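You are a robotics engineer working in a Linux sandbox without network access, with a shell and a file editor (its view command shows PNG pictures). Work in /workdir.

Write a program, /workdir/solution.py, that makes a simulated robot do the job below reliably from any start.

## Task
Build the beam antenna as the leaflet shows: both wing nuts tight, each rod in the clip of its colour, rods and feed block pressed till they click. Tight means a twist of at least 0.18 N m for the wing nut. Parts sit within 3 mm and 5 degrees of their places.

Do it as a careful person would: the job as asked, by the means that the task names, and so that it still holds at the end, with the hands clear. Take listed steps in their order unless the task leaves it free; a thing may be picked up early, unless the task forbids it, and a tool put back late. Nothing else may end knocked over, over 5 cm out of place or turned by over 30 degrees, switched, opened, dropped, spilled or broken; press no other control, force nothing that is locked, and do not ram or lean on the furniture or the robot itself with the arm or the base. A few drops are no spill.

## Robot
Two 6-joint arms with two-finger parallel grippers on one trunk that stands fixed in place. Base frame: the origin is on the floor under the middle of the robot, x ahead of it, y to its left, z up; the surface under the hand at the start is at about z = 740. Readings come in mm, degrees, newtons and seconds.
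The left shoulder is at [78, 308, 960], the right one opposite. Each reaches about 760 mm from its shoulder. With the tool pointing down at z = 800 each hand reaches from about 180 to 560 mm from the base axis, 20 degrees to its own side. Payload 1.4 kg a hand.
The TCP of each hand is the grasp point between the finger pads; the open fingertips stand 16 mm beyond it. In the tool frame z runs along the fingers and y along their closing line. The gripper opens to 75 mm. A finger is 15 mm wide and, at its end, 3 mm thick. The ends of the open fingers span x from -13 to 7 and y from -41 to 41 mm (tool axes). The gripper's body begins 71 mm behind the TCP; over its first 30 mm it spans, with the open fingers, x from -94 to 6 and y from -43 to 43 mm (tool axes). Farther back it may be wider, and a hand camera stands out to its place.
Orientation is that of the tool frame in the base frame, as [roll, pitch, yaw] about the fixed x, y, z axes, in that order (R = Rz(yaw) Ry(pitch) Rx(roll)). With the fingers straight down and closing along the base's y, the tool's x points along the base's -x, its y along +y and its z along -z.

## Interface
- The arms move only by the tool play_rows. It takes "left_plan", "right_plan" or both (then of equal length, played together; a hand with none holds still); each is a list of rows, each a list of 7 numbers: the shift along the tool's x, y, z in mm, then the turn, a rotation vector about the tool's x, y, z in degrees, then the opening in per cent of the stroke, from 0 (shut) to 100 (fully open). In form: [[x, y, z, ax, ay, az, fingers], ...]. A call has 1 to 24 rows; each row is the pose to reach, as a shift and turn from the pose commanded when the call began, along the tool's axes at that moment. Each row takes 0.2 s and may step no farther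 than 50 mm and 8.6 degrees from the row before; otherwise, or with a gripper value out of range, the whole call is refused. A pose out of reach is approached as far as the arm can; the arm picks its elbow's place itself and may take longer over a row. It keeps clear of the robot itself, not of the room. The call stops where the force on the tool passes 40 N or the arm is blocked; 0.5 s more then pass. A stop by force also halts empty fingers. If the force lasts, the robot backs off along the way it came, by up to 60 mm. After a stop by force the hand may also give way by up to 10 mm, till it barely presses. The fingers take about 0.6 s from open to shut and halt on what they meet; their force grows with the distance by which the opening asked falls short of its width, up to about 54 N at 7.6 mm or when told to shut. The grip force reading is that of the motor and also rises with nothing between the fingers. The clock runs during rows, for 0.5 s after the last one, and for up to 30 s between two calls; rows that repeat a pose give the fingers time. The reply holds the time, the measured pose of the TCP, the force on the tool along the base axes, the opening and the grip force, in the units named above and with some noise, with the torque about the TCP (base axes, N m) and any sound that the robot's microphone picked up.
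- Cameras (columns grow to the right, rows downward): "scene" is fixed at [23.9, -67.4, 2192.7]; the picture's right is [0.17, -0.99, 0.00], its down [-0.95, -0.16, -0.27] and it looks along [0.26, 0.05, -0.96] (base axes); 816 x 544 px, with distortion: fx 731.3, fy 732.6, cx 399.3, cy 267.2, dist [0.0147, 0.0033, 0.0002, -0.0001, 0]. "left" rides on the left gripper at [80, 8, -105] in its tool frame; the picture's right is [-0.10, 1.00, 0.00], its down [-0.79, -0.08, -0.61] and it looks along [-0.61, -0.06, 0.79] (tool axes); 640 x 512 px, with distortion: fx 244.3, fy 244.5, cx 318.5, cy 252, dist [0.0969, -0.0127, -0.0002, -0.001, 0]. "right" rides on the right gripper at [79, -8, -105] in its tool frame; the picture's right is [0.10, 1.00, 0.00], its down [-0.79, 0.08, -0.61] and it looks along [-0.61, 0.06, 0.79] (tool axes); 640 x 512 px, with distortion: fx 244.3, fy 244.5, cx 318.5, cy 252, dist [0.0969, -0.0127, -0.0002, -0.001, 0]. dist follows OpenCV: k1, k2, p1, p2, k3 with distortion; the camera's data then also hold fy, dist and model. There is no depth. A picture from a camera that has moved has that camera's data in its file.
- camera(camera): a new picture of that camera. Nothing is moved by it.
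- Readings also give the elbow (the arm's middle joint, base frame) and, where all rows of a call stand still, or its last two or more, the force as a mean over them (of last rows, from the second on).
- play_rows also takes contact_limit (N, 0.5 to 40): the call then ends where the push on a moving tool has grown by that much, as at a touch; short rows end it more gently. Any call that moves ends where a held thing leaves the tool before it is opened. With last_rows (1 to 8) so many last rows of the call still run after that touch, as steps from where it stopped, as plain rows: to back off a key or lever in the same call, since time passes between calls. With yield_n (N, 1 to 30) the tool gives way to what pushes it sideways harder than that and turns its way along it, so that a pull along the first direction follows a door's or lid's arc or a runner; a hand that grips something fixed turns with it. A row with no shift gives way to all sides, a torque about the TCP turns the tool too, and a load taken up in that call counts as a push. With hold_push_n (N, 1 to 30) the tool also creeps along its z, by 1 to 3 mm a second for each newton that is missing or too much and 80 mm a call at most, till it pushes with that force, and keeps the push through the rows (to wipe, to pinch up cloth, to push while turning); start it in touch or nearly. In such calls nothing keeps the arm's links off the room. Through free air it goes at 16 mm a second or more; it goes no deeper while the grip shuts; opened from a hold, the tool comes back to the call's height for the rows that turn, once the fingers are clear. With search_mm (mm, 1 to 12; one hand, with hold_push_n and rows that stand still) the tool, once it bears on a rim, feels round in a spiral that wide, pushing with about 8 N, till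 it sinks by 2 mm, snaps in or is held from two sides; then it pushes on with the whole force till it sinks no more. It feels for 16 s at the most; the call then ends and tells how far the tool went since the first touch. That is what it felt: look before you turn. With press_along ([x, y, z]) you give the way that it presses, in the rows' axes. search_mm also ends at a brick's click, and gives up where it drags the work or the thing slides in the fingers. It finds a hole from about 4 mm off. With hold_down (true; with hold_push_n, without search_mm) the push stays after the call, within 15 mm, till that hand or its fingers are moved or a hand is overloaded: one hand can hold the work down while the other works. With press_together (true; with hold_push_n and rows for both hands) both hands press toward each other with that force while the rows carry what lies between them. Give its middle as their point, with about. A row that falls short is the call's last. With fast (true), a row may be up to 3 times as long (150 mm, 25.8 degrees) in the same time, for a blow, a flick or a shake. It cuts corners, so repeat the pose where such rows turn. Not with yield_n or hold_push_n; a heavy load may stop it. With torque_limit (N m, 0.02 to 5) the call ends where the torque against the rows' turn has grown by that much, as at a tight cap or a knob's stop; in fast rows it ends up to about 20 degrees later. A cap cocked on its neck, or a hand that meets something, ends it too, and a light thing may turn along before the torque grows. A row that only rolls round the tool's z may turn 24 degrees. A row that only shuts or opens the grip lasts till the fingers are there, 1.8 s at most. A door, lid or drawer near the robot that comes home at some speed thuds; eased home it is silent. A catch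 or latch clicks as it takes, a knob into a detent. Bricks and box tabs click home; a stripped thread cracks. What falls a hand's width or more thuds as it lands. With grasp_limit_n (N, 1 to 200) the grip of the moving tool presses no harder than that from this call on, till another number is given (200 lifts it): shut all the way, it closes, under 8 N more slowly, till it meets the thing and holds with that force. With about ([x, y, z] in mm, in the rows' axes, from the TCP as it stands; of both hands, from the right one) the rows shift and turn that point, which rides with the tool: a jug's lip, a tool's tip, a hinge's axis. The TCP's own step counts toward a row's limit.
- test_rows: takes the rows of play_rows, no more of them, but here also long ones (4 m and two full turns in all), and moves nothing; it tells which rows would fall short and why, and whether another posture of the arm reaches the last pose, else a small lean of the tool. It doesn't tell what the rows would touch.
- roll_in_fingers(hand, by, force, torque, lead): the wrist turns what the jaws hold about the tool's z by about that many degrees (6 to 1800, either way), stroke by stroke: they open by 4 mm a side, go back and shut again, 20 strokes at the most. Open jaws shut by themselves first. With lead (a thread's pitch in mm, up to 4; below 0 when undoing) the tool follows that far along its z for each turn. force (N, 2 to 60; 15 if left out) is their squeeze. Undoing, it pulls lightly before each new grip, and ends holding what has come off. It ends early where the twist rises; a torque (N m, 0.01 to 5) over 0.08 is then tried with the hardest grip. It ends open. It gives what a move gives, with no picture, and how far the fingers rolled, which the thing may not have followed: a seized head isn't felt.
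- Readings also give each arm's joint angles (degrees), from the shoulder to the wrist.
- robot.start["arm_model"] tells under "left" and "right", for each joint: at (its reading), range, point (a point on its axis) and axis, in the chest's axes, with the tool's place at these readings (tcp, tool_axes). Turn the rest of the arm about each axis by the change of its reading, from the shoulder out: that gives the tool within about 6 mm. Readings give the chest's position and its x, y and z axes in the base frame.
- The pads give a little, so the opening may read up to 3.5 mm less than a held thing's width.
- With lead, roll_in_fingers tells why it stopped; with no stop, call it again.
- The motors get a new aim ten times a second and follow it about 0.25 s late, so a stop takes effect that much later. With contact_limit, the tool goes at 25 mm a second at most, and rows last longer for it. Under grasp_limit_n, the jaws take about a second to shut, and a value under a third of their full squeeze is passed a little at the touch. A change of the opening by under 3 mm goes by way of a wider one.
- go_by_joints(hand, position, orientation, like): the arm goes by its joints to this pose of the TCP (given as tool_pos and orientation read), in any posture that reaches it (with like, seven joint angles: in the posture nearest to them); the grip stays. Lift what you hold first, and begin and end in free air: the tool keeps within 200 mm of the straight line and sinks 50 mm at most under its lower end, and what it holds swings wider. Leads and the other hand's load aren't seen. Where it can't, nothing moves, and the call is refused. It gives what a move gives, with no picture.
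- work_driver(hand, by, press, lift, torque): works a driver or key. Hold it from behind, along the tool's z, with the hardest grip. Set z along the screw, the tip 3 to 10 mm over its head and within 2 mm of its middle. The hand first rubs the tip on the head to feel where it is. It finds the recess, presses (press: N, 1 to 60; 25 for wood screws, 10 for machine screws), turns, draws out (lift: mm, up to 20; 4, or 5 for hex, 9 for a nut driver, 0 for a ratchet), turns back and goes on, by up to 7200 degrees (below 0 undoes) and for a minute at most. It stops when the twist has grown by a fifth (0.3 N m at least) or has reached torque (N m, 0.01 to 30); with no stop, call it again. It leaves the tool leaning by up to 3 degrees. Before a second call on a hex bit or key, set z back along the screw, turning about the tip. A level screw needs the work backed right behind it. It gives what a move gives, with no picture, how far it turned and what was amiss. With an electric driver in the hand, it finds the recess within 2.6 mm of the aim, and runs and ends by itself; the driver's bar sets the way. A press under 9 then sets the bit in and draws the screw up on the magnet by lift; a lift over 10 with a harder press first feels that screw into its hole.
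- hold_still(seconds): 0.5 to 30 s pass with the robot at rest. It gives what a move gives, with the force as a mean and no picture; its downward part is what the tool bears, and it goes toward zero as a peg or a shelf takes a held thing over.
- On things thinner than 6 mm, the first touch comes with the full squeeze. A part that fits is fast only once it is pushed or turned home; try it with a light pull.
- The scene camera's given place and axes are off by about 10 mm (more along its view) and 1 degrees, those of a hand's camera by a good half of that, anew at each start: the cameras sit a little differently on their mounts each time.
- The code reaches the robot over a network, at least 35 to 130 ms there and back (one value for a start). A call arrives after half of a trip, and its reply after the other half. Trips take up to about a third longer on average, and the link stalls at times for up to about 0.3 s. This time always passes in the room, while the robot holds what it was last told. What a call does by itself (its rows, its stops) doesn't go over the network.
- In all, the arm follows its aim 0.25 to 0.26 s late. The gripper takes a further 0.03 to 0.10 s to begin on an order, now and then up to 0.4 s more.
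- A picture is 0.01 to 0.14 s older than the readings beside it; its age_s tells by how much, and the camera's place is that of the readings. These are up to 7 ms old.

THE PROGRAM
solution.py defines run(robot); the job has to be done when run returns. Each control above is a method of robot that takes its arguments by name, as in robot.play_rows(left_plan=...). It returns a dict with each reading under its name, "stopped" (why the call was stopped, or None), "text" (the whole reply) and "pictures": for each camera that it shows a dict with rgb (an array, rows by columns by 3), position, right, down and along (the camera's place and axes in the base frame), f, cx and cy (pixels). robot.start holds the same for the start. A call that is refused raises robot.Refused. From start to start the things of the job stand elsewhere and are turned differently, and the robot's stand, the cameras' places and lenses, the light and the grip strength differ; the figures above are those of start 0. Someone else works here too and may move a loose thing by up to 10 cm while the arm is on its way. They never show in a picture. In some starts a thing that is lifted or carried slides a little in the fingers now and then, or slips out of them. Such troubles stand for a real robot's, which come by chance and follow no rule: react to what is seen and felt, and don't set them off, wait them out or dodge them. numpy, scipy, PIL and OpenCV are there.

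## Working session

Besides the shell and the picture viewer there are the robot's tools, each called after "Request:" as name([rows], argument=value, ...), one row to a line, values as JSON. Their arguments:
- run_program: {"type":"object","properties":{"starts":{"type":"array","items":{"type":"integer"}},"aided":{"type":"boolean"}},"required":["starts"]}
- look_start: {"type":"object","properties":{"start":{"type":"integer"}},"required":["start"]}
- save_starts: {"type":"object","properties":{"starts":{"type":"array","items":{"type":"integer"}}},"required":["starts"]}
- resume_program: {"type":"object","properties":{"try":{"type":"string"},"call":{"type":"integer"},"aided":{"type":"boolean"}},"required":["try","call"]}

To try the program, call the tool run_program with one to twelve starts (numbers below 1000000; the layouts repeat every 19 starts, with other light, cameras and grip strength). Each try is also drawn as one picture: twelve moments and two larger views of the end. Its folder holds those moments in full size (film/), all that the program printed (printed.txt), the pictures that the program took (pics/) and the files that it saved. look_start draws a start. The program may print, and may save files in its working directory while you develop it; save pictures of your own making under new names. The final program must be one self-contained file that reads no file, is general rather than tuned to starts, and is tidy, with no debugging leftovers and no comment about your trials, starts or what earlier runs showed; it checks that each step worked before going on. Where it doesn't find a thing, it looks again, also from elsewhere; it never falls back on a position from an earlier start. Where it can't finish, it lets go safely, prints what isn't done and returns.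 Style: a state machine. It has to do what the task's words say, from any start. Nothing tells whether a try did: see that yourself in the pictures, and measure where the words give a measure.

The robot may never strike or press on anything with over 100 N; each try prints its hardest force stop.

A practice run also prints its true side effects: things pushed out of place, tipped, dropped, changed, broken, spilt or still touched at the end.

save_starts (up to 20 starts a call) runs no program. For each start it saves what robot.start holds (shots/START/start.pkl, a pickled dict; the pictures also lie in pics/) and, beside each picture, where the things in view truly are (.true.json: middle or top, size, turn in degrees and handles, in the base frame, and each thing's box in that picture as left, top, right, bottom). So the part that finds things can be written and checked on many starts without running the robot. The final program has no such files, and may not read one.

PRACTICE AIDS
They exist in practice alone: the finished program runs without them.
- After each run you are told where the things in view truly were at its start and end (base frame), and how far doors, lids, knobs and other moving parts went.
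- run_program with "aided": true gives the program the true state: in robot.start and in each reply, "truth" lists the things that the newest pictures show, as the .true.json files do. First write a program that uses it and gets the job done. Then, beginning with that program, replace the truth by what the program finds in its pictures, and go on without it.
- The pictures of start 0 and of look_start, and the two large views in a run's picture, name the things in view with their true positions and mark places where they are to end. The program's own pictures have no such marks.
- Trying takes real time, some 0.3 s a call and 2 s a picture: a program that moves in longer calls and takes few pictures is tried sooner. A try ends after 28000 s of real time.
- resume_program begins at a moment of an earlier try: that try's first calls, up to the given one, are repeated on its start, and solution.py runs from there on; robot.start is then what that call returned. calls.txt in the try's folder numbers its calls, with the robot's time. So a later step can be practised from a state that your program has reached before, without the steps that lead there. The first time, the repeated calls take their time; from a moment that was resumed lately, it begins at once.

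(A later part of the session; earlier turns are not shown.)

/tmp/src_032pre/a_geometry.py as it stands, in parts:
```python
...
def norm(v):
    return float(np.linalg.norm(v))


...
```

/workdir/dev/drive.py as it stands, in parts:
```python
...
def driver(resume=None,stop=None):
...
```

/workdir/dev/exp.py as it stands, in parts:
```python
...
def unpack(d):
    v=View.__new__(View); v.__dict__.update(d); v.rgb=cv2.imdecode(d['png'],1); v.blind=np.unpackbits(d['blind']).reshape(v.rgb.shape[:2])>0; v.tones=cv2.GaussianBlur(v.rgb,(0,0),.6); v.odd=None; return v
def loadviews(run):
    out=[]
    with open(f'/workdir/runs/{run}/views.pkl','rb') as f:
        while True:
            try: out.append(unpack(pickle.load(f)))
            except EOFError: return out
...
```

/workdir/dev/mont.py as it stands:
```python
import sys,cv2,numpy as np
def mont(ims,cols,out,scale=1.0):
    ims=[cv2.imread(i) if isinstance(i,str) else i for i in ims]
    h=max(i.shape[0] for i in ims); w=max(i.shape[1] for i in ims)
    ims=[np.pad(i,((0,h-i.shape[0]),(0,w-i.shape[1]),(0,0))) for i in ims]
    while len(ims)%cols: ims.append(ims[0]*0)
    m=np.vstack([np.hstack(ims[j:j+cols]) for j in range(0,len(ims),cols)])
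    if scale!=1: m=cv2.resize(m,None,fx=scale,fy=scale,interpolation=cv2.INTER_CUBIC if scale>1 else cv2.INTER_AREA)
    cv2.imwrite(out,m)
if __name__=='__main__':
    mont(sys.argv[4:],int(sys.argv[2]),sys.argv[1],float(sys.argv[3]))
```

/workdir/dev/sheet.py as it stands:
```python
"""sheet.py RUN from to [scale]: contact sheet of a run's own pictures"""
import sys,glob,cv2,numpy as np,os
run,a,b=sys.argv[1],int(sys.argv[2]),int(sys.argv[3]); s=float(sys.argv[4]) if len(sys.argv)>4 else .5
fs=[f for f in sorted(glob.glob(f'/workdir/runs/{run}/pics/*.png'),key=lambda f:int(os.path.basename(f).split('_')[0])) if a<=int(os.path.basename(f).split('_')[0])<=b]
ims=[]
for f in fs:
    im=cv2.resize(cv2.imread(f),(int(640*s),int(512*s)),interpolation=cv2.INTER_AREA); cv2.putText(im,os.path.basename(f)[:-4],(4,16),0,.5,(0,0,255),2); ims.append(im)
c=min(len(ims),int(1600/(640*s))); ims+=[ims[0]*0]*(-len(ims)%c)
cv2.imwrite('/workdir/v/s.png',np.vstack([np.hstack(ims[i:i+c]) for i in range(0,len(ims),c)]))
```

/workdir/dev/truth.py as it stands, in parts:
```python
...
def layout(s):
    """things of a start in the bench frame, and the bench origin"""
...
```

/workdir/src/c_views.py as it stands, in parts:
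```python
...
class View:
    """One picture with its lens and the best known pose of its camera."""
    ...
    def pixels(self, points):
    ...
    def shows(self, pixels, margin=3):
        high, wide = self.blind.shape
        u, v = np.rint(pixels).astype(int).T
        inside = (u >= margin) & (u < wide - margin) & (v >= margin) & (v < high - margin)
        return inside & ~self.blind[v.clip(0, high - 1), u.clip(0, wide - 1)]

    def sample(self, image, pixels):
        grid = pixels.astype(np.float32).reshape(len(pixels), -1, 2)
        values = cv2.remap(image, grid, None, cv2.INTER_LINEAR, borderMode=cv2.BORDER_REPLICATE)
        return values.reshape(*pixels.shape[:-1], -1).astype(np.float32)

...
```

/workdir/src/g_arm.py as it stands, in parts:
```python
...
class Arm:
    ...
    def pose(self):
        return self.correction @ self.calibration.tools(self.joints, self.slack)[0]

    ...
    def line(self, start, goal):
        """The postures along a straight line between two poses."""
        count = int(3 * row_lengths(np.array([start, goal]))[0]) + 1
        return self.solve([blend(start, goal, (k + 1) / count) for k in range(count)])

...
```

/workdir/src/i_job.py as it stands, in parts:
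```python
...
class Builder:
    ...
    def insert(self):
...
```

```bash
cd /workdir && cat dev/load.py; cat dev/truth.py | head -30; cat > dev/t50.py <<'E'
from exp import *
import json,glob
from truth import layout
ims=[]
for s in (74,70,68,72,75,76):
    d=json.load(open(f'/workdir/runs/032_start{s}/pics/000_scene.json')); d['rgb']=cv2.imread(f'/workdir/runs/032_start{s}/pics/000_scene.png')[...,::-1]
    v=View(d); o=np.array(layout(s)[1],float)*[1,1,0]; im=np.ascontiguousarray(d['rgb'][...,::-1])
    P=np.array([[178,-250,740],[178,250,740],[178+.716*270,250,1010],[178+.716*270,-250,1010]])+o
    M=np.array([[-195,-430,752],[-195,430,752],[145,430,752],[145,-430,752]])+o
    for Q in (P,M): cv2.polylines(im,[v.pixels(Q).astype(np.int32)],True,(0,0,255),1)
    c=v.pixels(o[None]+[100,0,760])[0].astype(int); im=cv2.copyMakeBorder(im,200,200,200,200,0)[c[1]+200-140:c[1]+200+120,c[0]+200-260:c[0]+200+260]
    cv2.putText(im,str(s),(4,16),0,.6,(0,0,255),2); ims.append(cv2.resize(im,None,fx=1.5,fy=1.5))
cv2.imwrite('/workdir/v/s.png',np.vstack([np.hstack(ims[i:i+2]) for i in range(0,6,2)]))
E
cd dev && python t50.py
```

```text
import os
os.environ.setdefault('OPENBLAS_NUM_THREADS','1')
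import glob as _g, pickle, json, time, sys
LOG=[None]
def note(*a):
    if LOG[0]: LOG[0](*[round(float(x),2) if isinstance(x,(float,np.floating)) else x for x in a])
for _f in sorted(_g.glob(os.environ.get('SRC','/workdir/src')+'/*.py')): exec(compile(open(_f).read(),_f,'exec'))
np.set_printoptions(precision=2,suppress=True,linewidth=170)
from mont import mont
def draw(view,items,scale=2,crop=None,others=(),gain=1.0):
    im=cv2.cvtColor(view.rgb,cv2.COLOR_RGB2BGR)
    if gain!=1: im=(255*(im/255.)**(1/gain)).astype(np.uint8)
    x0,y0,x1,y1=crop or (0,0,im.shape[1],im.shape[0])
    im=cv2.warpAffine(im,np.array([[scale,0,-x0*scale+(scale-1)/2],[0,scale,-y0*scale+(scale-1)/2]],float),(int((x1-x0)*scale),int((y1-y0)*scale)),flags=cv2.INTER_CUBIC)
    for k,(s,T) in enumerate(items):
        i=view.visible(s,T,[o for o in list(items)+list(others) if o[1] is not T])
        P=carry(T,s.outline(carry(inverse(T),view.pose[:3,3]))[0][i])
        for u,v in (view.pixels(P)-[x0,y0]+.5)*scale-.5:
            cv2.circle(im,(int(u*8),int(v*8)),7,[(255,0,255),(0,255,0),(0,255,255),(0,0,255),(255,255,0)][k%5],-1,cv2.LINE_AA,3)
    return im
def around(view,p,r=50):
    u,v=view.pixels(np.array([p],float))[0]; return (int(u)-r,int(v)-r,int(u)+r,int(v)+r)
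def logviews(run):
    log=pickle.load(open(f'/workdir/runs/{run}/log.pkl','rb')); out=[]; last=None
    for n,r in log:
        if n=='pic':
            for c,p in r['pictures'].items():
                v=View(p); v.hand=c; v.reading=last; v.given=v.pose.copy(); out.append(v)
        elif 'left_tool_pos' in r: last=r
    return out
import glob,json,numpy as np
def layout(s):
    """things of a start in the bench frame, and the bench origin"""
    T={}
    for k in (s%19,s%19+19):
        for f in glob.glob(f'/workdir/shots/{k}/pics/*.true.json'):
            for t in json.load(open(f))['things']:
                if not any(u['name']==t['name'] and np.abs(np.subtract(u['centre'],t['centre'])).max()<15 for u in T.values()): T[len(T)]=t
    T=list(T.values()); b=np.array([t for t in T if t['name']=='antenna boom'][0]['centre'])*[1,1,0]
    return [dict(t,centre=np.array(t['centre'])-b) for t in T],b
```

View /workdir/v/s.png

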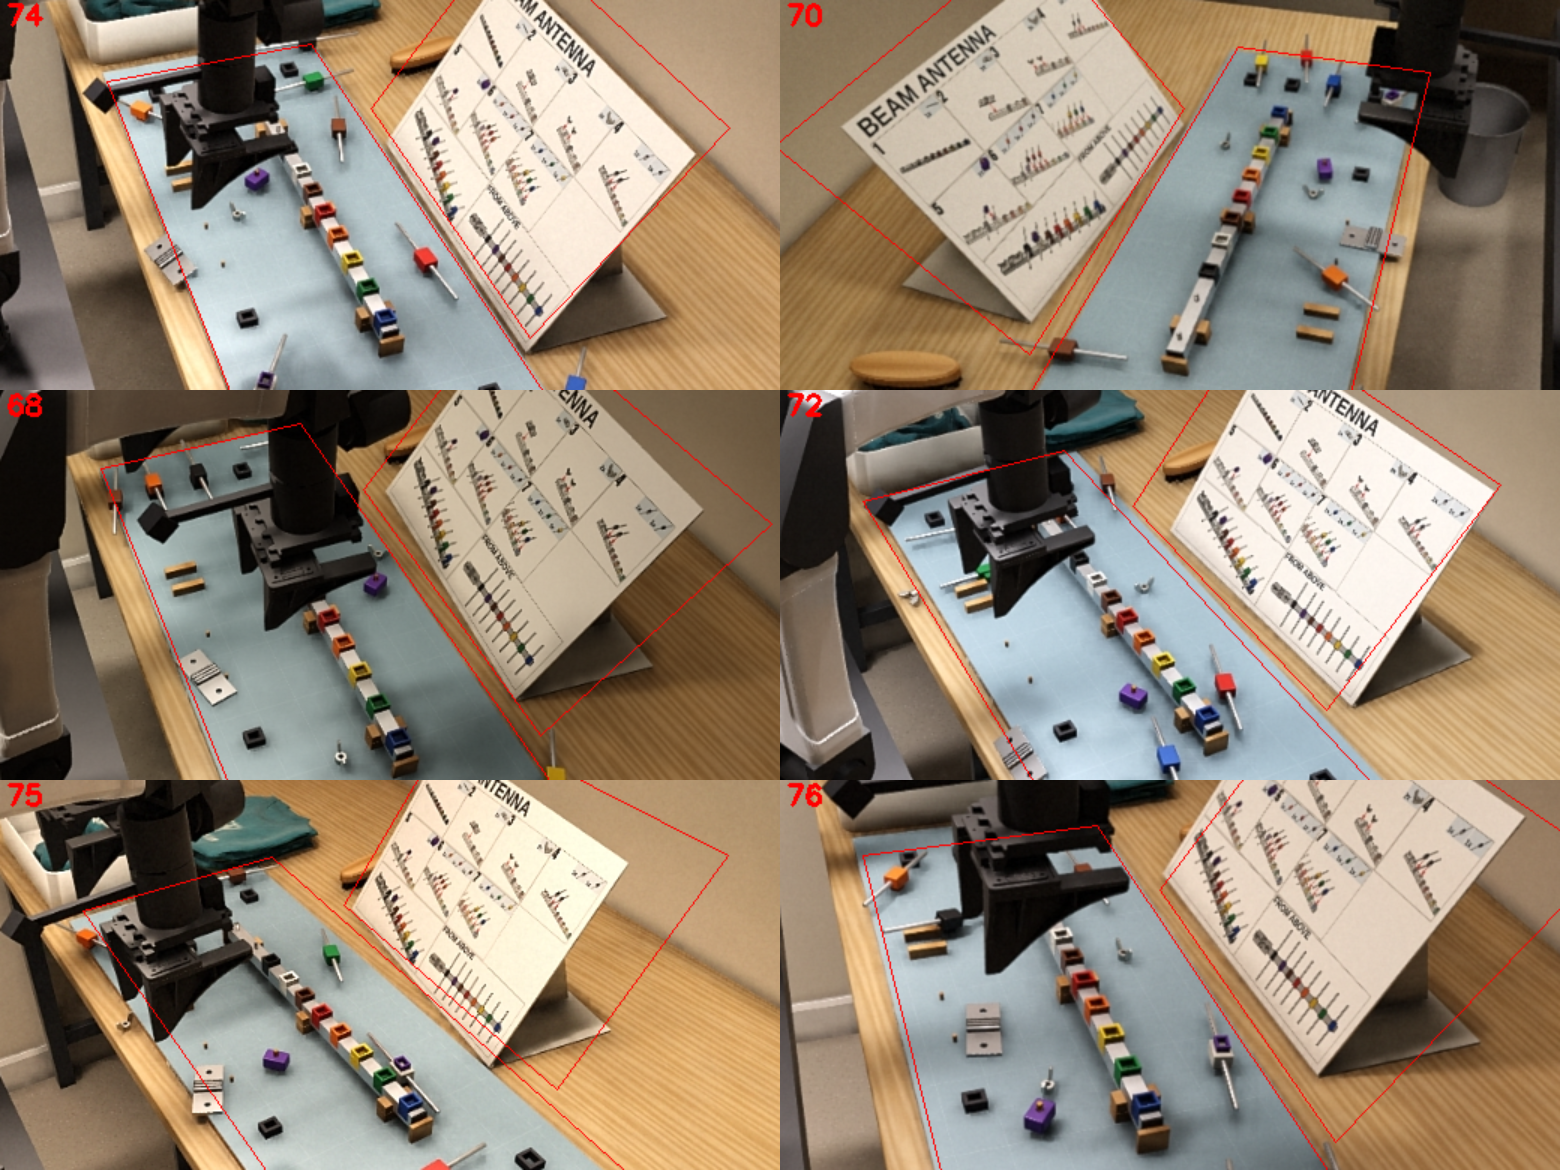

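```bash
cd /workdir && ls -d runs/*/views.pkl | wc -l; ls runs/*/views.pkl | awk -F/ '{print $2}' | tr '\n' ' '; cat src/c_views.py
```

```text
78
008_start0 008_start1 008_start2 008_start6 011_start0 012_start0 013_start0 014_start0 015_start0 016_start0 017_start0 018_start0 019_start0 020_start0 021_start0 021_start1 022_start0 022_start1 022_start10 022_start15 022_start17 022_start2 022_start3 022_start5 022_start6 022_start7 022_start8 022_start9 023_start0 024_start0 024_start3 024_start5 025_start0 025_start1 025_start2 025_start4 025_start6 026_start38 026_start39 026_start40 026_start41 026_start42 026_start43 026_start44 026_start45 026_start46 026_start47 027_start0 027_start13 027_start5 027_start7 027_start8 029_start48 029_start49 029_start50 029_start51 029_start52 029_start53 029_start54 029_start55 029_start56 029_start57 030_start58 030_start59 030_start60 030_start61 030_start62 030_start63 030_start64 030_start65 030_start66 030_start67 031_start38 031_start39 031_start40 031_start41 031_start42 031_start43 # ---------------------------------------------------------------------------- pictures


def grown(mask, by):
    return cv2.dilate(mask.astype(np.uint8), np.ones((2 * by + 1,) * 2, np.uint8)) > 0


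class View:
    """One picture with its lens and the best known pose of its camera."""

    def __init__(self, picture):
        self.rgb = np.ascontiguousarray(picture["rgb"], np.uint8)
        self.lens = np.array([[picture["f"], 0, picture["cx"]],
                              [0, picture.get("fy", picture["f"]), picture["cy"]], [0, 0, 1]])
        self.dist = np.array(picture.get("dist", [0] * 5), float)
        self.pose = frame(picture["right"], picture["along"], picture["position"])
        self.blind = np.zeros(self.rgb.shape[:2], bool)
        self.tones, self.odd = cv2.GaussianBlur(self.rgb, (0, 0), 0.6), None

    def pixels(self, points):
        local = (points - self.pose[:3, 3]) @ self.pose[:3, :3]
        depth = np.maximum(local[..., 2], 1e-3)
        x, y = local[..., 0] / depth, local[..., 1] / depth
        k1, k2, p1, p2, k3 = self.dist
        r2 = np.minimum(x * x + y * y, 3.0)
        scale = 1 + r2 * (k1 + r2 * (k2 + r2 * k3))
        u = x * scale + p2 * r2 + 2 * x * np.clip(p1 * y + p2 * x, -0.01, 0.01)
        v = y * scale + p1 * r2 + 2 * y * np.clip(p1 * y + p2 * x, -0.01, 0.01)
        return np.clip(np.stack([u, v], -1) * self.lens[[0, 1], [0, 1]] + self.lens[:2, 2], -9000, 9000)

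    def rays(self, pixels):
        flat = cv2.undistortPoints(np.array(pixels, float).reshape(-1, 1, 2), self.lens, self.dist)[:, 0]
        return unit(np.c_[flat, np.ones(len(flat))]) @ self.pose[:3, :3].T

    def on_level(self, pixels, z):
        rays = self.rays(pixels)
        return self.pose[:3, 3] + rays * ((z - self.pose[2, 3]) / np.minimum(rays[:, 2:], -1e-3))

    def shows(self, pixels, margin=3):
        high, wide = self.blind.shape
        u, v = np.rint(pixels).astype(int).T
        inside = (u >= margin) & (u < wide - margin) & (v >= margin) & (v < high - margin)
        return inside & ~self.blind[v.clip(0, high - 1), u.clip(0, wide - 1)]

    def sample(self, image, pixels):
        grid = pixels.astype(np.float32).reshape(len(pixels), -1, 2)
        values = cv2.remap(image, grid, None, cv2.INTER_LINEAR, borderMode=cv2.BORDER_REPLICATE)
        return values.reshape(*pixels.shape[:-1], -1).astype(np.float32)

    def covered(self, things, margin):
        """The pixels that these shapes cover, the mat aside."""
        mask = np.zeros(self.blind.shape, np.uint8)
        for shape, pose in things:
            for corners in shape.corners:
                points = carry(pose, corners)
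                if np.ptp(corners, axis=0).prod() < 2e6 and (points[:, 2] < self.pose[2, 3]).any():
                    cv2.fillConvexPoly(mask, cv2.convexHull(np.rint(self.pixels(points)).astype(np.int32)), 1)
        return grown(mask, margin)

    def visible(self, shape, pose, others=(), most=None):
        """The indices of a shape's edge samples that this picture should show."""
        eye = carry(inverse(pose), self.pose[:3, 3])
        local, facing = shape.outline(eye)
        points = carry(pose, local)
        index = np.flatnonzero(facing & self.shows(self.pixels(points)))
        if most and len(index) > most:
            nearness = np.cumsum(1 / np.linalg.norm(local[index] - eye, axis=1) ** 2)
            index = index[np.unique(np.searchsorted(nearness, np.linspace(0, nearness[-1], most, endpoint=False)))]
        for other, place in ((shape, pose), *others):
            if len(index):
                back = inverse(place)
                index = index[~other.hides(carry(back, self.pose[:3, 3]), carry(back, points[index]))]
        return index

    def edges(self, shape, pose, index, reach):
        """Looks across these edge samples for steps in the picture.

        Gives their points, the pixels that each moves across its edge per mm, and the offsets and
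        strengths of the steps nearby.
        """
        points = carry(pose, shape.outline(carry(inverse(pose), self.pose[:3, 3]))[0][index])
        pixel = self.pixels(points)
        slopes = (self.pixels(points[:, None] + 0.1 * np.eye(3)) - pixel[:, None]) / 0.1
        along = unit(np.einsum("nk,nki->ni", shape.along[index] @ pose[:3, :3].T, slopes))
        across = along[:, ::-1] * [1, -1]
        steps = np.arange(-reach - 1, reach + 1.1, 0.5)
        grid = (pixel[:, None, None] + steps[:, None, None] * across[:, None, None]
                + np.array([-1.0, 0, 1])[:, None] * along[:, None, None])
        profile = self.sample(self.tones, grid).mean(2)
        change = profile[:, 2:] - profile[:, :-2]
        grey = change.mean(2)
        size = np.sqrt(grey ** 2 + 3 * ((change - grey[..., None]) ** 2).sum(2))
        before, middle, after = size[:, :-2], size[:, 1:-1], size[:, 2:]
        peak = (middle >= before) & (middle > after)
        offset = steps[2:-2] + 0.25 * (after - before) / np.maximum(2 * middle - before - after, 1e-6)
        contrast = middle / (profile[:, 2:-2].mean(2) + 30)
        strength = np.where(peak, contrast ** 3 / (contrast ** 3 + 0.055 ** 3), 0)
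        best = np.argsort(-strength * np.exp(-0.5 * (steps[2:-2] / reach) ** 2), axis=1)[:, :4]
        pick = lambda a: np.take_along_axis(a, best, 1)
        return points, np.einsum("nki,ni->nk", slopes, across), pick(offset).clip(-99, 99), pick(strength)


def exposure(shape, pose, eye, others):
    """The share of a shape's surface that none of the other things hides from the eye."""
    points = carry(pose, thinned(shape.cloud, 5))
    hidden = [other.hides(carry(inverse(place), eye), carry(inverse(place), points)) for other, place in others]
    return 1 - np.any(hidden, axis=0).mean()


def match(offsets, strengths, expected, width):
    """The step that each edge sample most likely belongs to, and how far that can be trusted."""
    likely = strengths * np.exp(-0.5 * ((offsets - expected[:, None]) / width) ** 2)
    total = likely.sum(1)
    return (likely * offsets).sum(1) / (total + 1e-9), total / (total + 0.25)


def best_start(J, offsets, strengths, mean, covariance):
    """The likely step that brings most edge samples onto steps in the pictures, by a random search."""
    random, root = np.random.default_rng(0), np.linalg.cholesky(covariance)
    tried, slopes = np.zeros((1, len(mean))), (J @ root).astype(np.float32)
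    offsets, strengths = (offsets - (J @ mean)[:, None]).astype(np.float32), strengths.astype(np.float32)
    for scatter, count, width in ((1, 300, 1.6), (0.4, 160, 1.2), (0.15, 100, 0.9)):
        tried = tried[np.arange(count) % len(tried)] + scatter * random.standard_normal((count, len(mean)))
        expected = tried.astype(np.float32) @ slopes.T
        score = np.max([strength / (1 + ((offset - expected) / width) ** 4)
                        for offset, strength in zip(offsets.T, strengths.T)], axis=0).mean(1)
        tried = tried[np.argsort(0.002 * (tried ** 2).sum(1) - score)[:8]]
    return mean + root @ tried[0]


def fit_together(shapes, poses, priors, views, covariance, pivot, reaches, others, most):
    """Moves shapes till their edges lie on those of the pictures.

    The covariance tells how far off the prior poses may be, each by a shift and a turn about the pivot.
    Gives the poses, for each shape how well each edge sample was found, and the information matrix of the match.
    """
    stiffness, count = np.linalg.inv(covariance), len(shapes)
    levers = [shift(carry(inverse(prior), pivot)) for prior in priors]
    for reach in reaches:
        rows = []
        for k, (shape, pose) in enumerate(zip(shapes, poses)):
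            rest = [*others, *(item for j, item in enumerate(zip(shapes, poses)) if j != k)]
            for view in views:
                if len(index := view.visible(shape, pose, rest, most)):
                    points, slopes, offsets, strengths = view.edges(shape, pose, index, reach)
                    J = np.zeros((len(index), count, 6))
                    J[:, k] = np.c_[slopes, np.radians(cross(points - (pose @ levers[k])[:3, 3], slopes))]
                    rows.append((J.reshape(len(index), -1), offsets, strengths, np.full(len(index), k)))
        if sum(len(row[0]) for row in rows) < 8:
            return poses, [np.zeros(1)] * count, np.zeros_like(stiffness)
        J, offsets, strengths, owner = (np.concatenate(column) for column in zip(*rows))
        away = np.concatenate([difference(pose @ lever, prior @ lever)
                               for pose, prior, lever in zip(poses, priors, levers)])
        step, widest = np.zeros(6 * count), reach / 2
        if count == 1 and reach == reaches[0] >= 10:
            step, widest = best_start(J, offsets, strengths, -away, covariance), 1.5
        for width in np.geomspace(widest, max(0.6, 0.4 * widest), 6):
            target, trust = match(offsets, strengths, J @ step, width)
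            weight = trust / (1 + width ** 2)
            information = J.T @ (J * weight[:, None])
            step = np.linalg.solve(information + stiffness, J.T @ (weight * target) - stiffness @ away)
        poses = [nudge(pose @ lever, part) @ inverse(lever)
                 for pose, lever, part in zip(poses, levers, step.reshape(-1, 6))]
    found = (strengths * np.exp(-0.5 * ((offsets - (J @ step)[:, None]) / 0.8) ** 2)).max(1)
    return poses, [found[owner == k] for k in range(count)], information


def fit(shape, pose, views, doubt, reaches=(6, 3, 2), others=(), prior=None, most=None, pivot=None):
    """Fits one shape; doubt is a covariance or six standard deviations, about the pivot or the shape's middle.

    Gives the pose, the share of its edges that were found, and the information matrix.
    """
    prior = pose if prior is None else prior
    pivot = carry(prior, shape.middle) if pivot is None else pivot
    covariance = doubt if np.ndim(doubt) == 2 else np.diag(np.square(doubt))
    poses, found, information = fit_together([shape], [pose], [prior], views, covariance, pivot, reaches, others, most)
    return poses[0], float(found[0].sum() / (len(found[0]) + 10)), information


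def lever_matrix(offset):
    """Takes a small shift and turn about one point to the same move about a point at this offset from it."""
    M = np.eye(6)
    M[:3, 3:] = np.radians(cross(np.eye(3), offset)).T
    return M


def spread(*deviations, axes=None):
    """The covariance of a shift and a turn with these standard deviations along and about the axes of a pose."""
    R = np.kron(np.eye(2), np.eye(3) if axes is None else axes[:3, :3])
    return R @ np.diag(np.square(deviations)) @ R.T


def refine(shape, pose, view, doubt, others=(), start=None):
    """Improves a pose by one more picture, whose edges count for less than if their errors were independent.

    Gives the pose, the share of edges found, and the doubt that remains about the shape's middle.
    """
    lever = lever_matrix(carry(pose, shape.middle) - view.pose[:3, 3])
    doubt = doubt + lever @ view.doubt @ lever.T
    start = pose if start is None else start
    pose, found, information = fit(shape, start, [view], doubt / 6, (5, 3, 2), others, pose, 260)
    return pose, found, np.linalg.inv(np.linalg.inv(doubt) + information / 6)


def search(shape, pose, view, doubt, others=(), starts=1):
    """The best of some fits that begin at a pose and at random round it, and the share of edges found."""
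    steps = np.random.default_rng(0).multivariate_normal(np.zeros(6), doubt, starts) * (np.arange(starts) > 0)[:, None]
    middle = shift(shape.middle)
    guesses = (nudge(pose @ middle, step) @ inverse(middle) for step in steps)
    return max((fit(shape, guess, [view], doubt, (12, 6, 3, 2), others, pose, 200)[:2] for guess in guesses),
               key=lambda result: result[1])
```

```bash
cd /workdir && cat > dev/t51.py <<'E'
from exp import *
runs=[f'026_start{s}' for s in range(38,48)]+[f'029_start{s}' for s in range(48,58)]+[f'030_start{s}' for s in range(58,68)]
S={}
for run in runs:
    V=[]
    with open(f'/workdir/runs/{run}/views.pkl','rb') as f:
        while len(V)<16:
            d=pickle.load(f)
            if d['note']['name']: break
            V.append(d)
    S[run]=V
pickle.dump(S,open('/workdir/dev/surveys.pkl','wb'))
ims=[]
for run,V in S.items():
    V=[unpack(d) for d in V]
    g=np.stack(np.meshgrid(np.arange(330,-330,-1.),np.arange(250,140,-1.)),-1)[...,::-1]; P=np.dstack([g,np.full(g.shape[:2],740.)])
    best=np.full(g.shape[:2],1e9); im=np.zeros((*g.shape[:2],3),np.uint8)
    for v in V:
        if v.found<.55: continue
        px=v.pixels(P.reshape(-1,3)); ok=v.shows(px).reshape(best.shape); d=np.linalg.norm(P-v.pose[:3,3],axis=2)
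        m=ok&(d<best); c=v.sample(v.rgb,px.reshape(*best.shape,2)); im[m]=c[m]; best[m]=d[m]
    im=np.ascontiguousarray(im[...,::-1]); 
    for y in (250,-250): cv2.line(im,(330-y,60),(330-y,110),(0,0,255),1)
    for y in (0,200,-200): cv2.line(im,(330-y-10,72),(330-y+10,72),(0,0,255),1)
    s=int(run.split('start')[1]); cv2.putText(im,f'{s} L{s%19}',(4,16),0,.6,(0,0,255),2); ims.append(im)
cv2.imwrite('/workdir/v/s.png',np.hstack([np.vstack(ims[i:i+10]) for i in range(0,30,10)]))
E
cd dev && python t51.py
```

```text
(no output)
```

View /workdir/v/s.png

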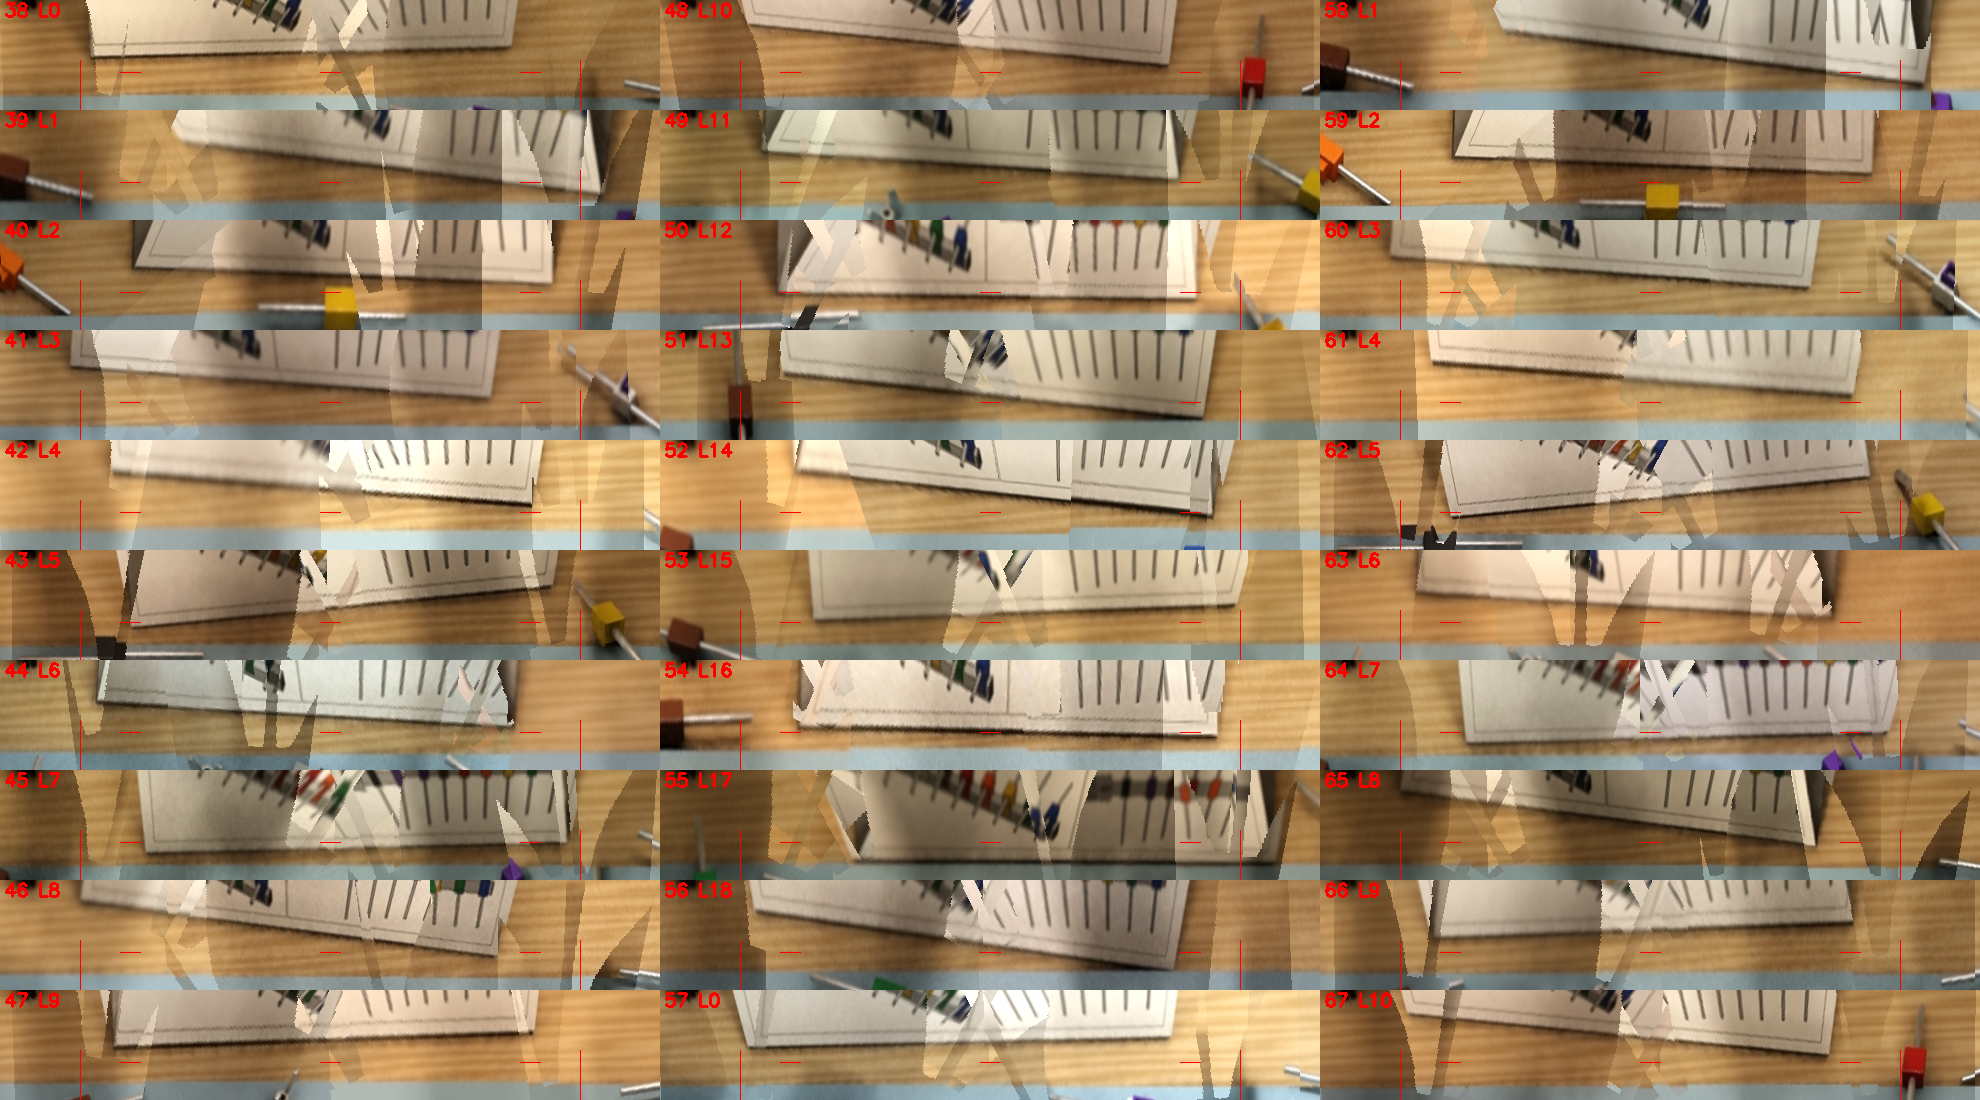

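```bash
cd /workdir && ls runs/032_start70/pics/*.png | awk -F/ '{print $4}' | sed 's/.png//' | tr '\n' ' '; python dev/sheet.py 032_start70 80 150 .5
```

```text
000_left 000_right 000_scene 005_left 008_left 011_left 014_left 016_left 019_left 024_right 026_right 029_right 031_right 034_right 036_right 039_right 041_right 048_left 059_left 061_left 065_left 067_left 069_left 075_left 079_left 086_left 088_left 091_left 097_left 101_left 110_left 112_left 114_left 116_left 119_left 121_left 123_left 125_left 127_left 130_left 132_left 134_left 136_left 138_left 140_left 143_left 145_left 151_left 154_left 156_left 158_left 160_left 162_left 169_left 171_left 173_left 176_left 182_left 184_left 187_left 189_left 195_left 198_left 200_left 202_left 208_left 211_left 213_left 215_left 221_left 224_left 226_left 228_left 234_left 237_left 239_left 241_left 247_left 249_left 252_left 254_left 260_left 262_left 264_left 267_left 273_left 275_left 281_left 284_left 296_left 300_left 312_left 315_left 328_left 331_left 344_left 347_left 360_left 363_left 376_left 379_left 391_left 399_right 403_right 405_right 407_right 412_right 417_right 422_right 424_right 426_right 431_right 433_right 437_right 440_right 442_right 447_right 449_right 453_right 455_right 457_right 462_right 464_right 469_right 471_right 473_right 478_right 480_right 484_right 486_right 488_right 493_right 496_right 500_right 502_right 504_right 509_right 511_right 515_right 517_right 519_right 524_right 527_right 533_right 535_right 537_right 542_right 544_right 550_right 552_right 554_right 560_right 562_right 570_right 572_right 574_right 579_right 581_right 590_right 593_right 595_right 600_right 
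```

View /workdir/v/s.png

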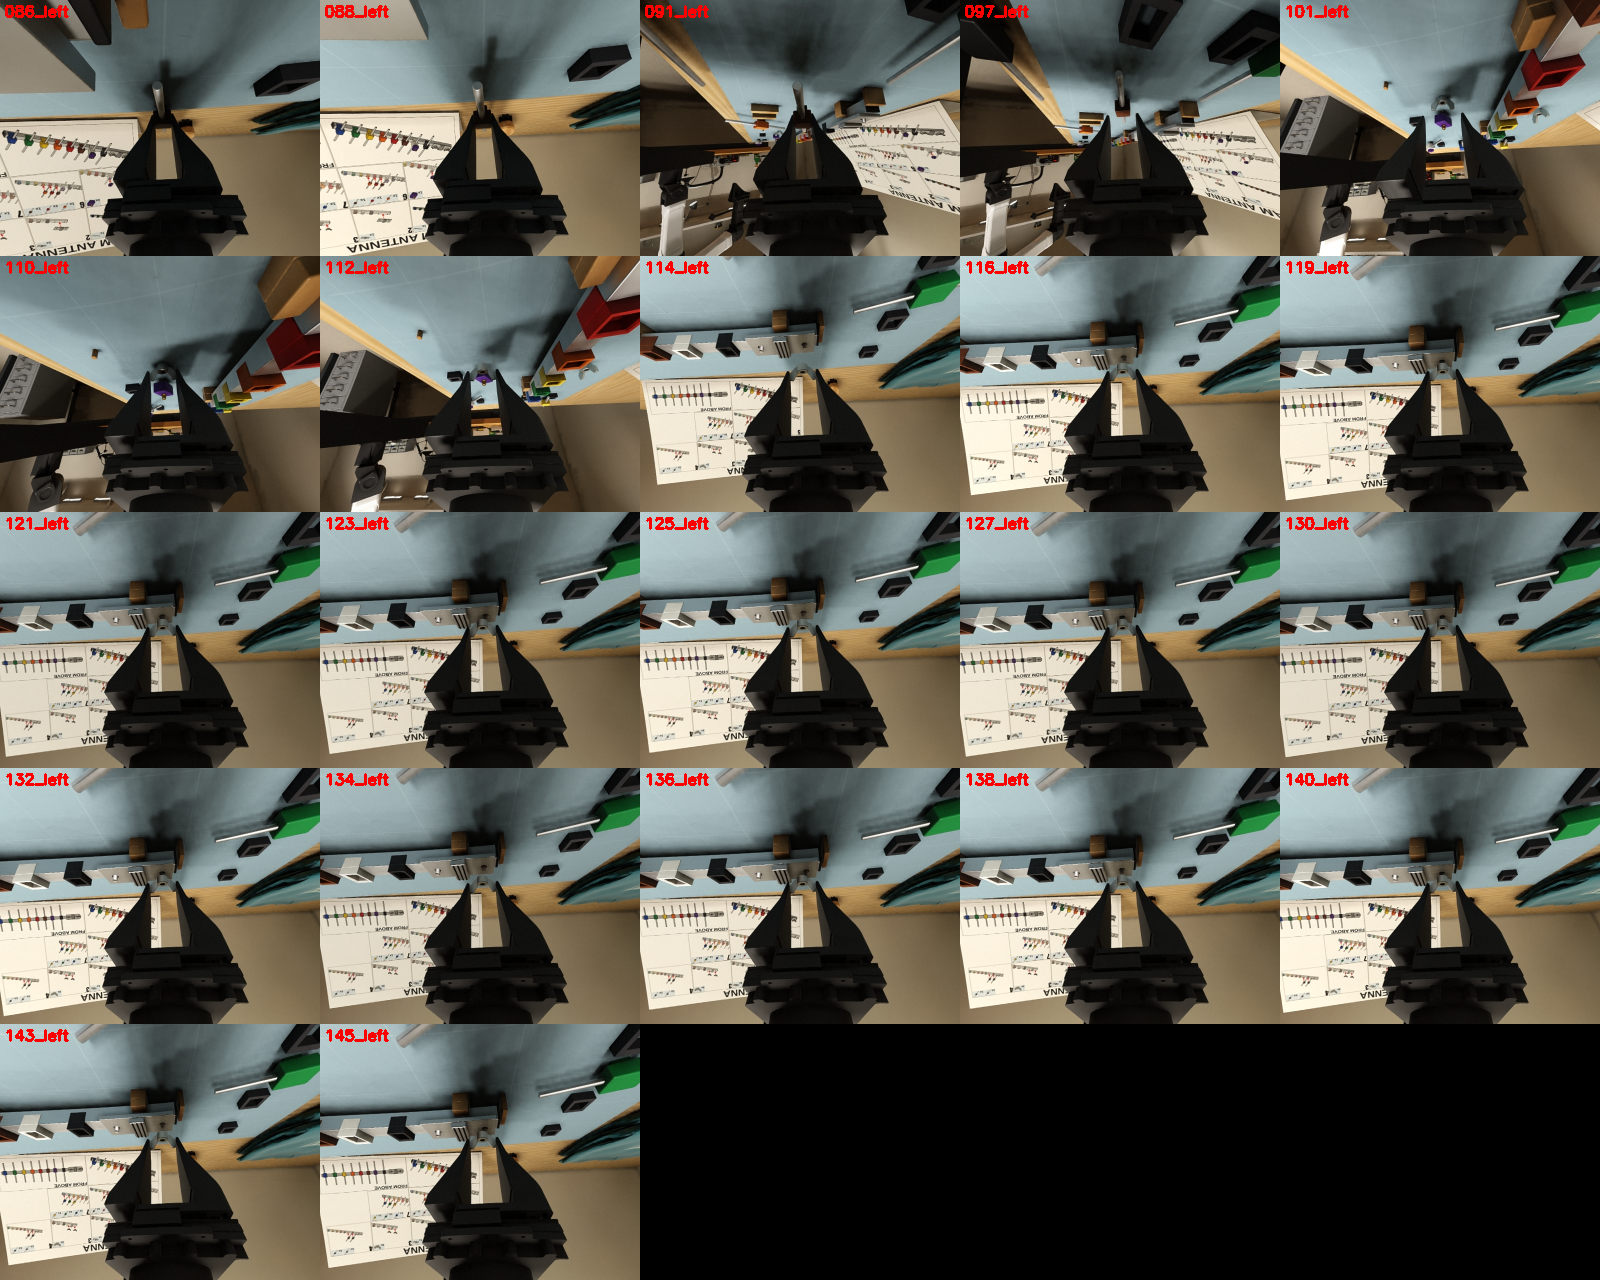

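```bash
cd /workdir && cat > dev/zoom.py <<'E'
"""zoom.py RUN n1 n2 ..: crops round the fingertips of a run's own pictures"""
import sys,glob,cv2,numpy as np,os
run=sys.argv[1]; R=[int(x[2:]) for x in sys.argv if x.startswith('-r')]; R=R[0] if R else 55; ims=[]
for n in [a for a in sys.argv[2:] if a[0]!='-']:
    f=glob.glob(f'/workdir/runs/{run}/pics/{int(n):03d}_*.png')[0]; im=cv2.imread(f); im=(255*(im/255.)**(1/1.4)).astype(np.uint8)
    im=cv2.resize(im[225-R:225+R,322-R:322+R],(320,320),interpolation=cv2.INTER_CUBIC); cv2.putText(im,os.path.basename(f)[:-4],(4,16),0,.5,(0,0,255),2); ims.append(im)
c=min(len(ims),5); ims+=[ims[0]*0]*(-len(ims)%c)
cv2.imwrite('/workdir/v/s.png',np.vstack([np.hstack(ims[i:i+c]) for i in range(0,len(ims),c)]))
E
python dev/zoom.py 032_start70 101 110 112 114 116 119 145 151 154 176 182 275 281 284 296 300 312 391 399 403 405 407 412 417 422
```

```text
(no output)
```

View /workdir/v/s.png

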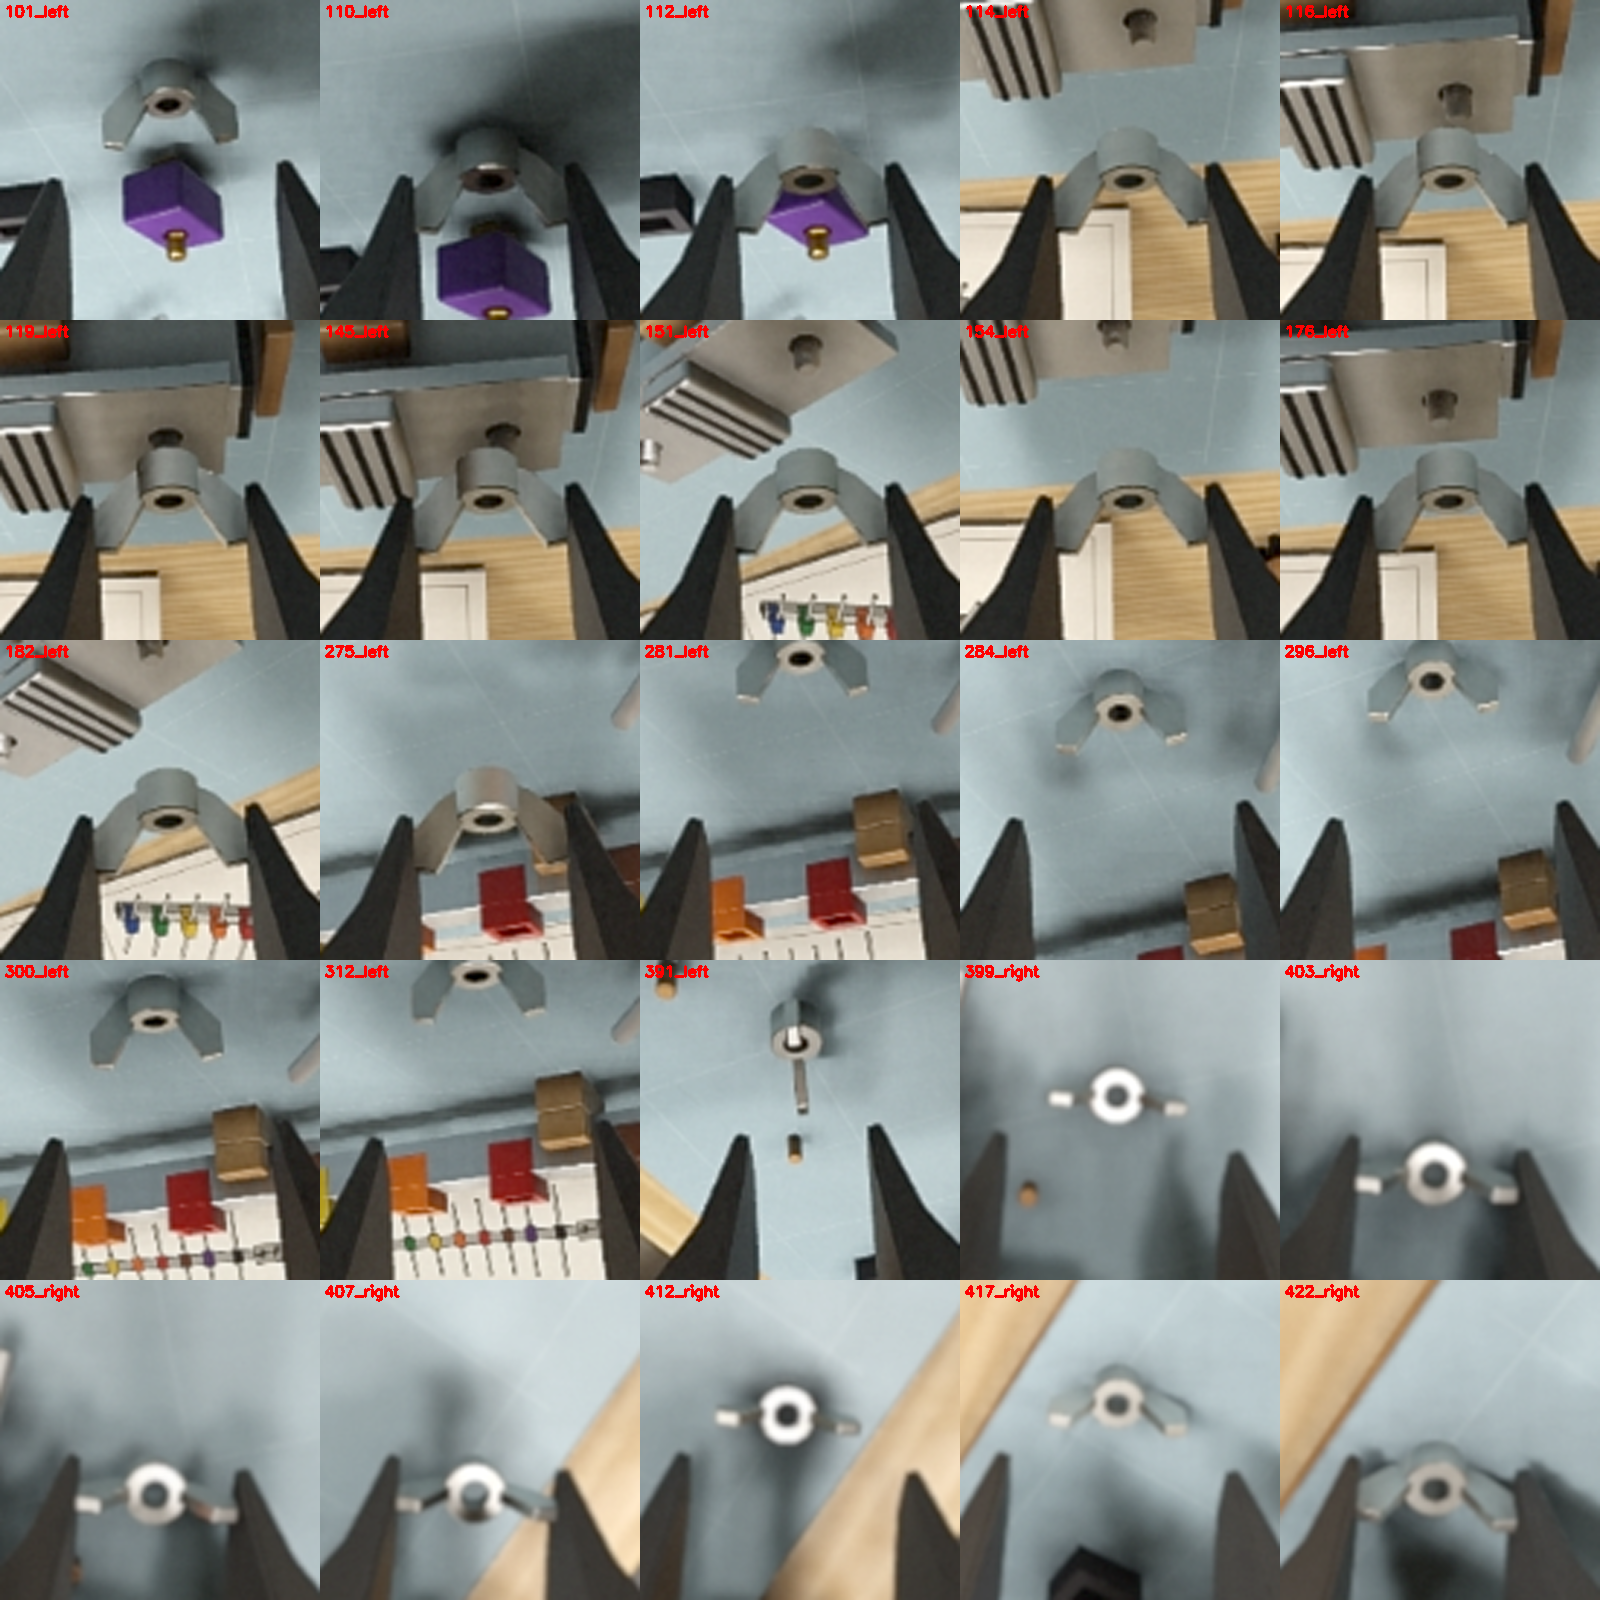

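```bash
cd /workdir && cat stub.py; cat > solution.py <<'E'
import sys; sys.path.insert(0,'/workdir/dev')
from drive import driver
run=driver(stop=lambda b,st: b.robot.n>300 or 'nut 1' in b.bench.mounted)
E
```

```text
import sys; sys.path.insert(0,'/workdir/dev'); from drive import driver; run=driver()
```

Request:
run_program(starts=[70])

```text
start 70: the program ran to its end; ended at 581 s after 293 calls; force stops 0; side effects: none; picture: runs/033_start70/film.png
truly, at the start (base frame, mm): mast bracket middle [377.0, 56.0, 758.0], turned -3.0 degrees; black antenna rod middle [343.0, 371.0, 752.0], turned 6.0 degrees; white antenna rod middle [400.0, -244.0, 768.0], turned -35.0 degrees; brown antenna rod middle [692.0, 319.0, 764.0], turned 93.0 degrees; red antenna rod middle [562.0, -338.0, 764.0], turned 13.0 degrees; orange antenna rod middle [411.0, 143.0, 764.0], turned 58.0 degrees; yellow antenna rod middle [633.0, -306.0, 764.0], turned 11.0 degrees; green antenna rod middle [528.0, 415.0, 764.0], turned -171.0 degrees; blue antenna rod middle [500.0, -268.0, 768.0], turned 0.0 degrees; purple feed block middle [469.0, -60.0, 767.0], turned -160.0 degrees; wing nut middle [475.0, -13.0, 762.0], turned 173.0 degrees; wing nut middle [630.0, -92.0, 762.0], turned -98.0 degrees; antenna boom middle [560.0, 70.0, 782.0], turned -90.0 degrees; beam antenna work board middle [535.0, 70.0, 759.0], turned -90.0 degrees
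truly, at the end (base frame, mm): mast bracket middle [561.0, 257.0, 792.0], turned 88.0 degrees; black antenna rod middle [343.0, 371.0, 752.0], turned 6.0 degrees; white antenna rod middle [400.0, -244.0, 768.0], turned -35.0 degrees; brown antenna rod middle [452.0, 303.0, 764.0], turned 21.0 degrees; red antenna rod middle [562.0, -338.0, 764.0], turned 13.0 degrees; orange antenna rod middle [411.0, 143.0, 764.0], turned 58.0 degrees; yellow antenna rod middle [633.0, -306.0, 764.0], turned 11.0 degrees; green antenna rod middle [528.0, 415.0, 764.0], turned -171.0 degrees; blue antenna rod middle [500.0, -268.0, 768.0], turned 0.0 degrees; purple feed block middle [469.0, -60.0, 767.0], turned -160.0 degrees; wing nut middle [561.0, 286.0, 801.0], turned -79.0 degrees; antenna boom middle [560.0, 68.0, 782.0], turned -90.0 degrees; beam antenna work board middle [535.0, 70.0, 759.0], turned -90.0 degrees; clothes brush middle [855.0, 380.0, 757.0], turned -170.0 degrees; beam antenna leaflet middle [835.0, 57.0, 873.0], turned -96.0 degrees; folded teal t-shirt middle [738.0, 619.0, 771.0], turned -89.0 degrees
stopped
cpu 93 MB 203
```

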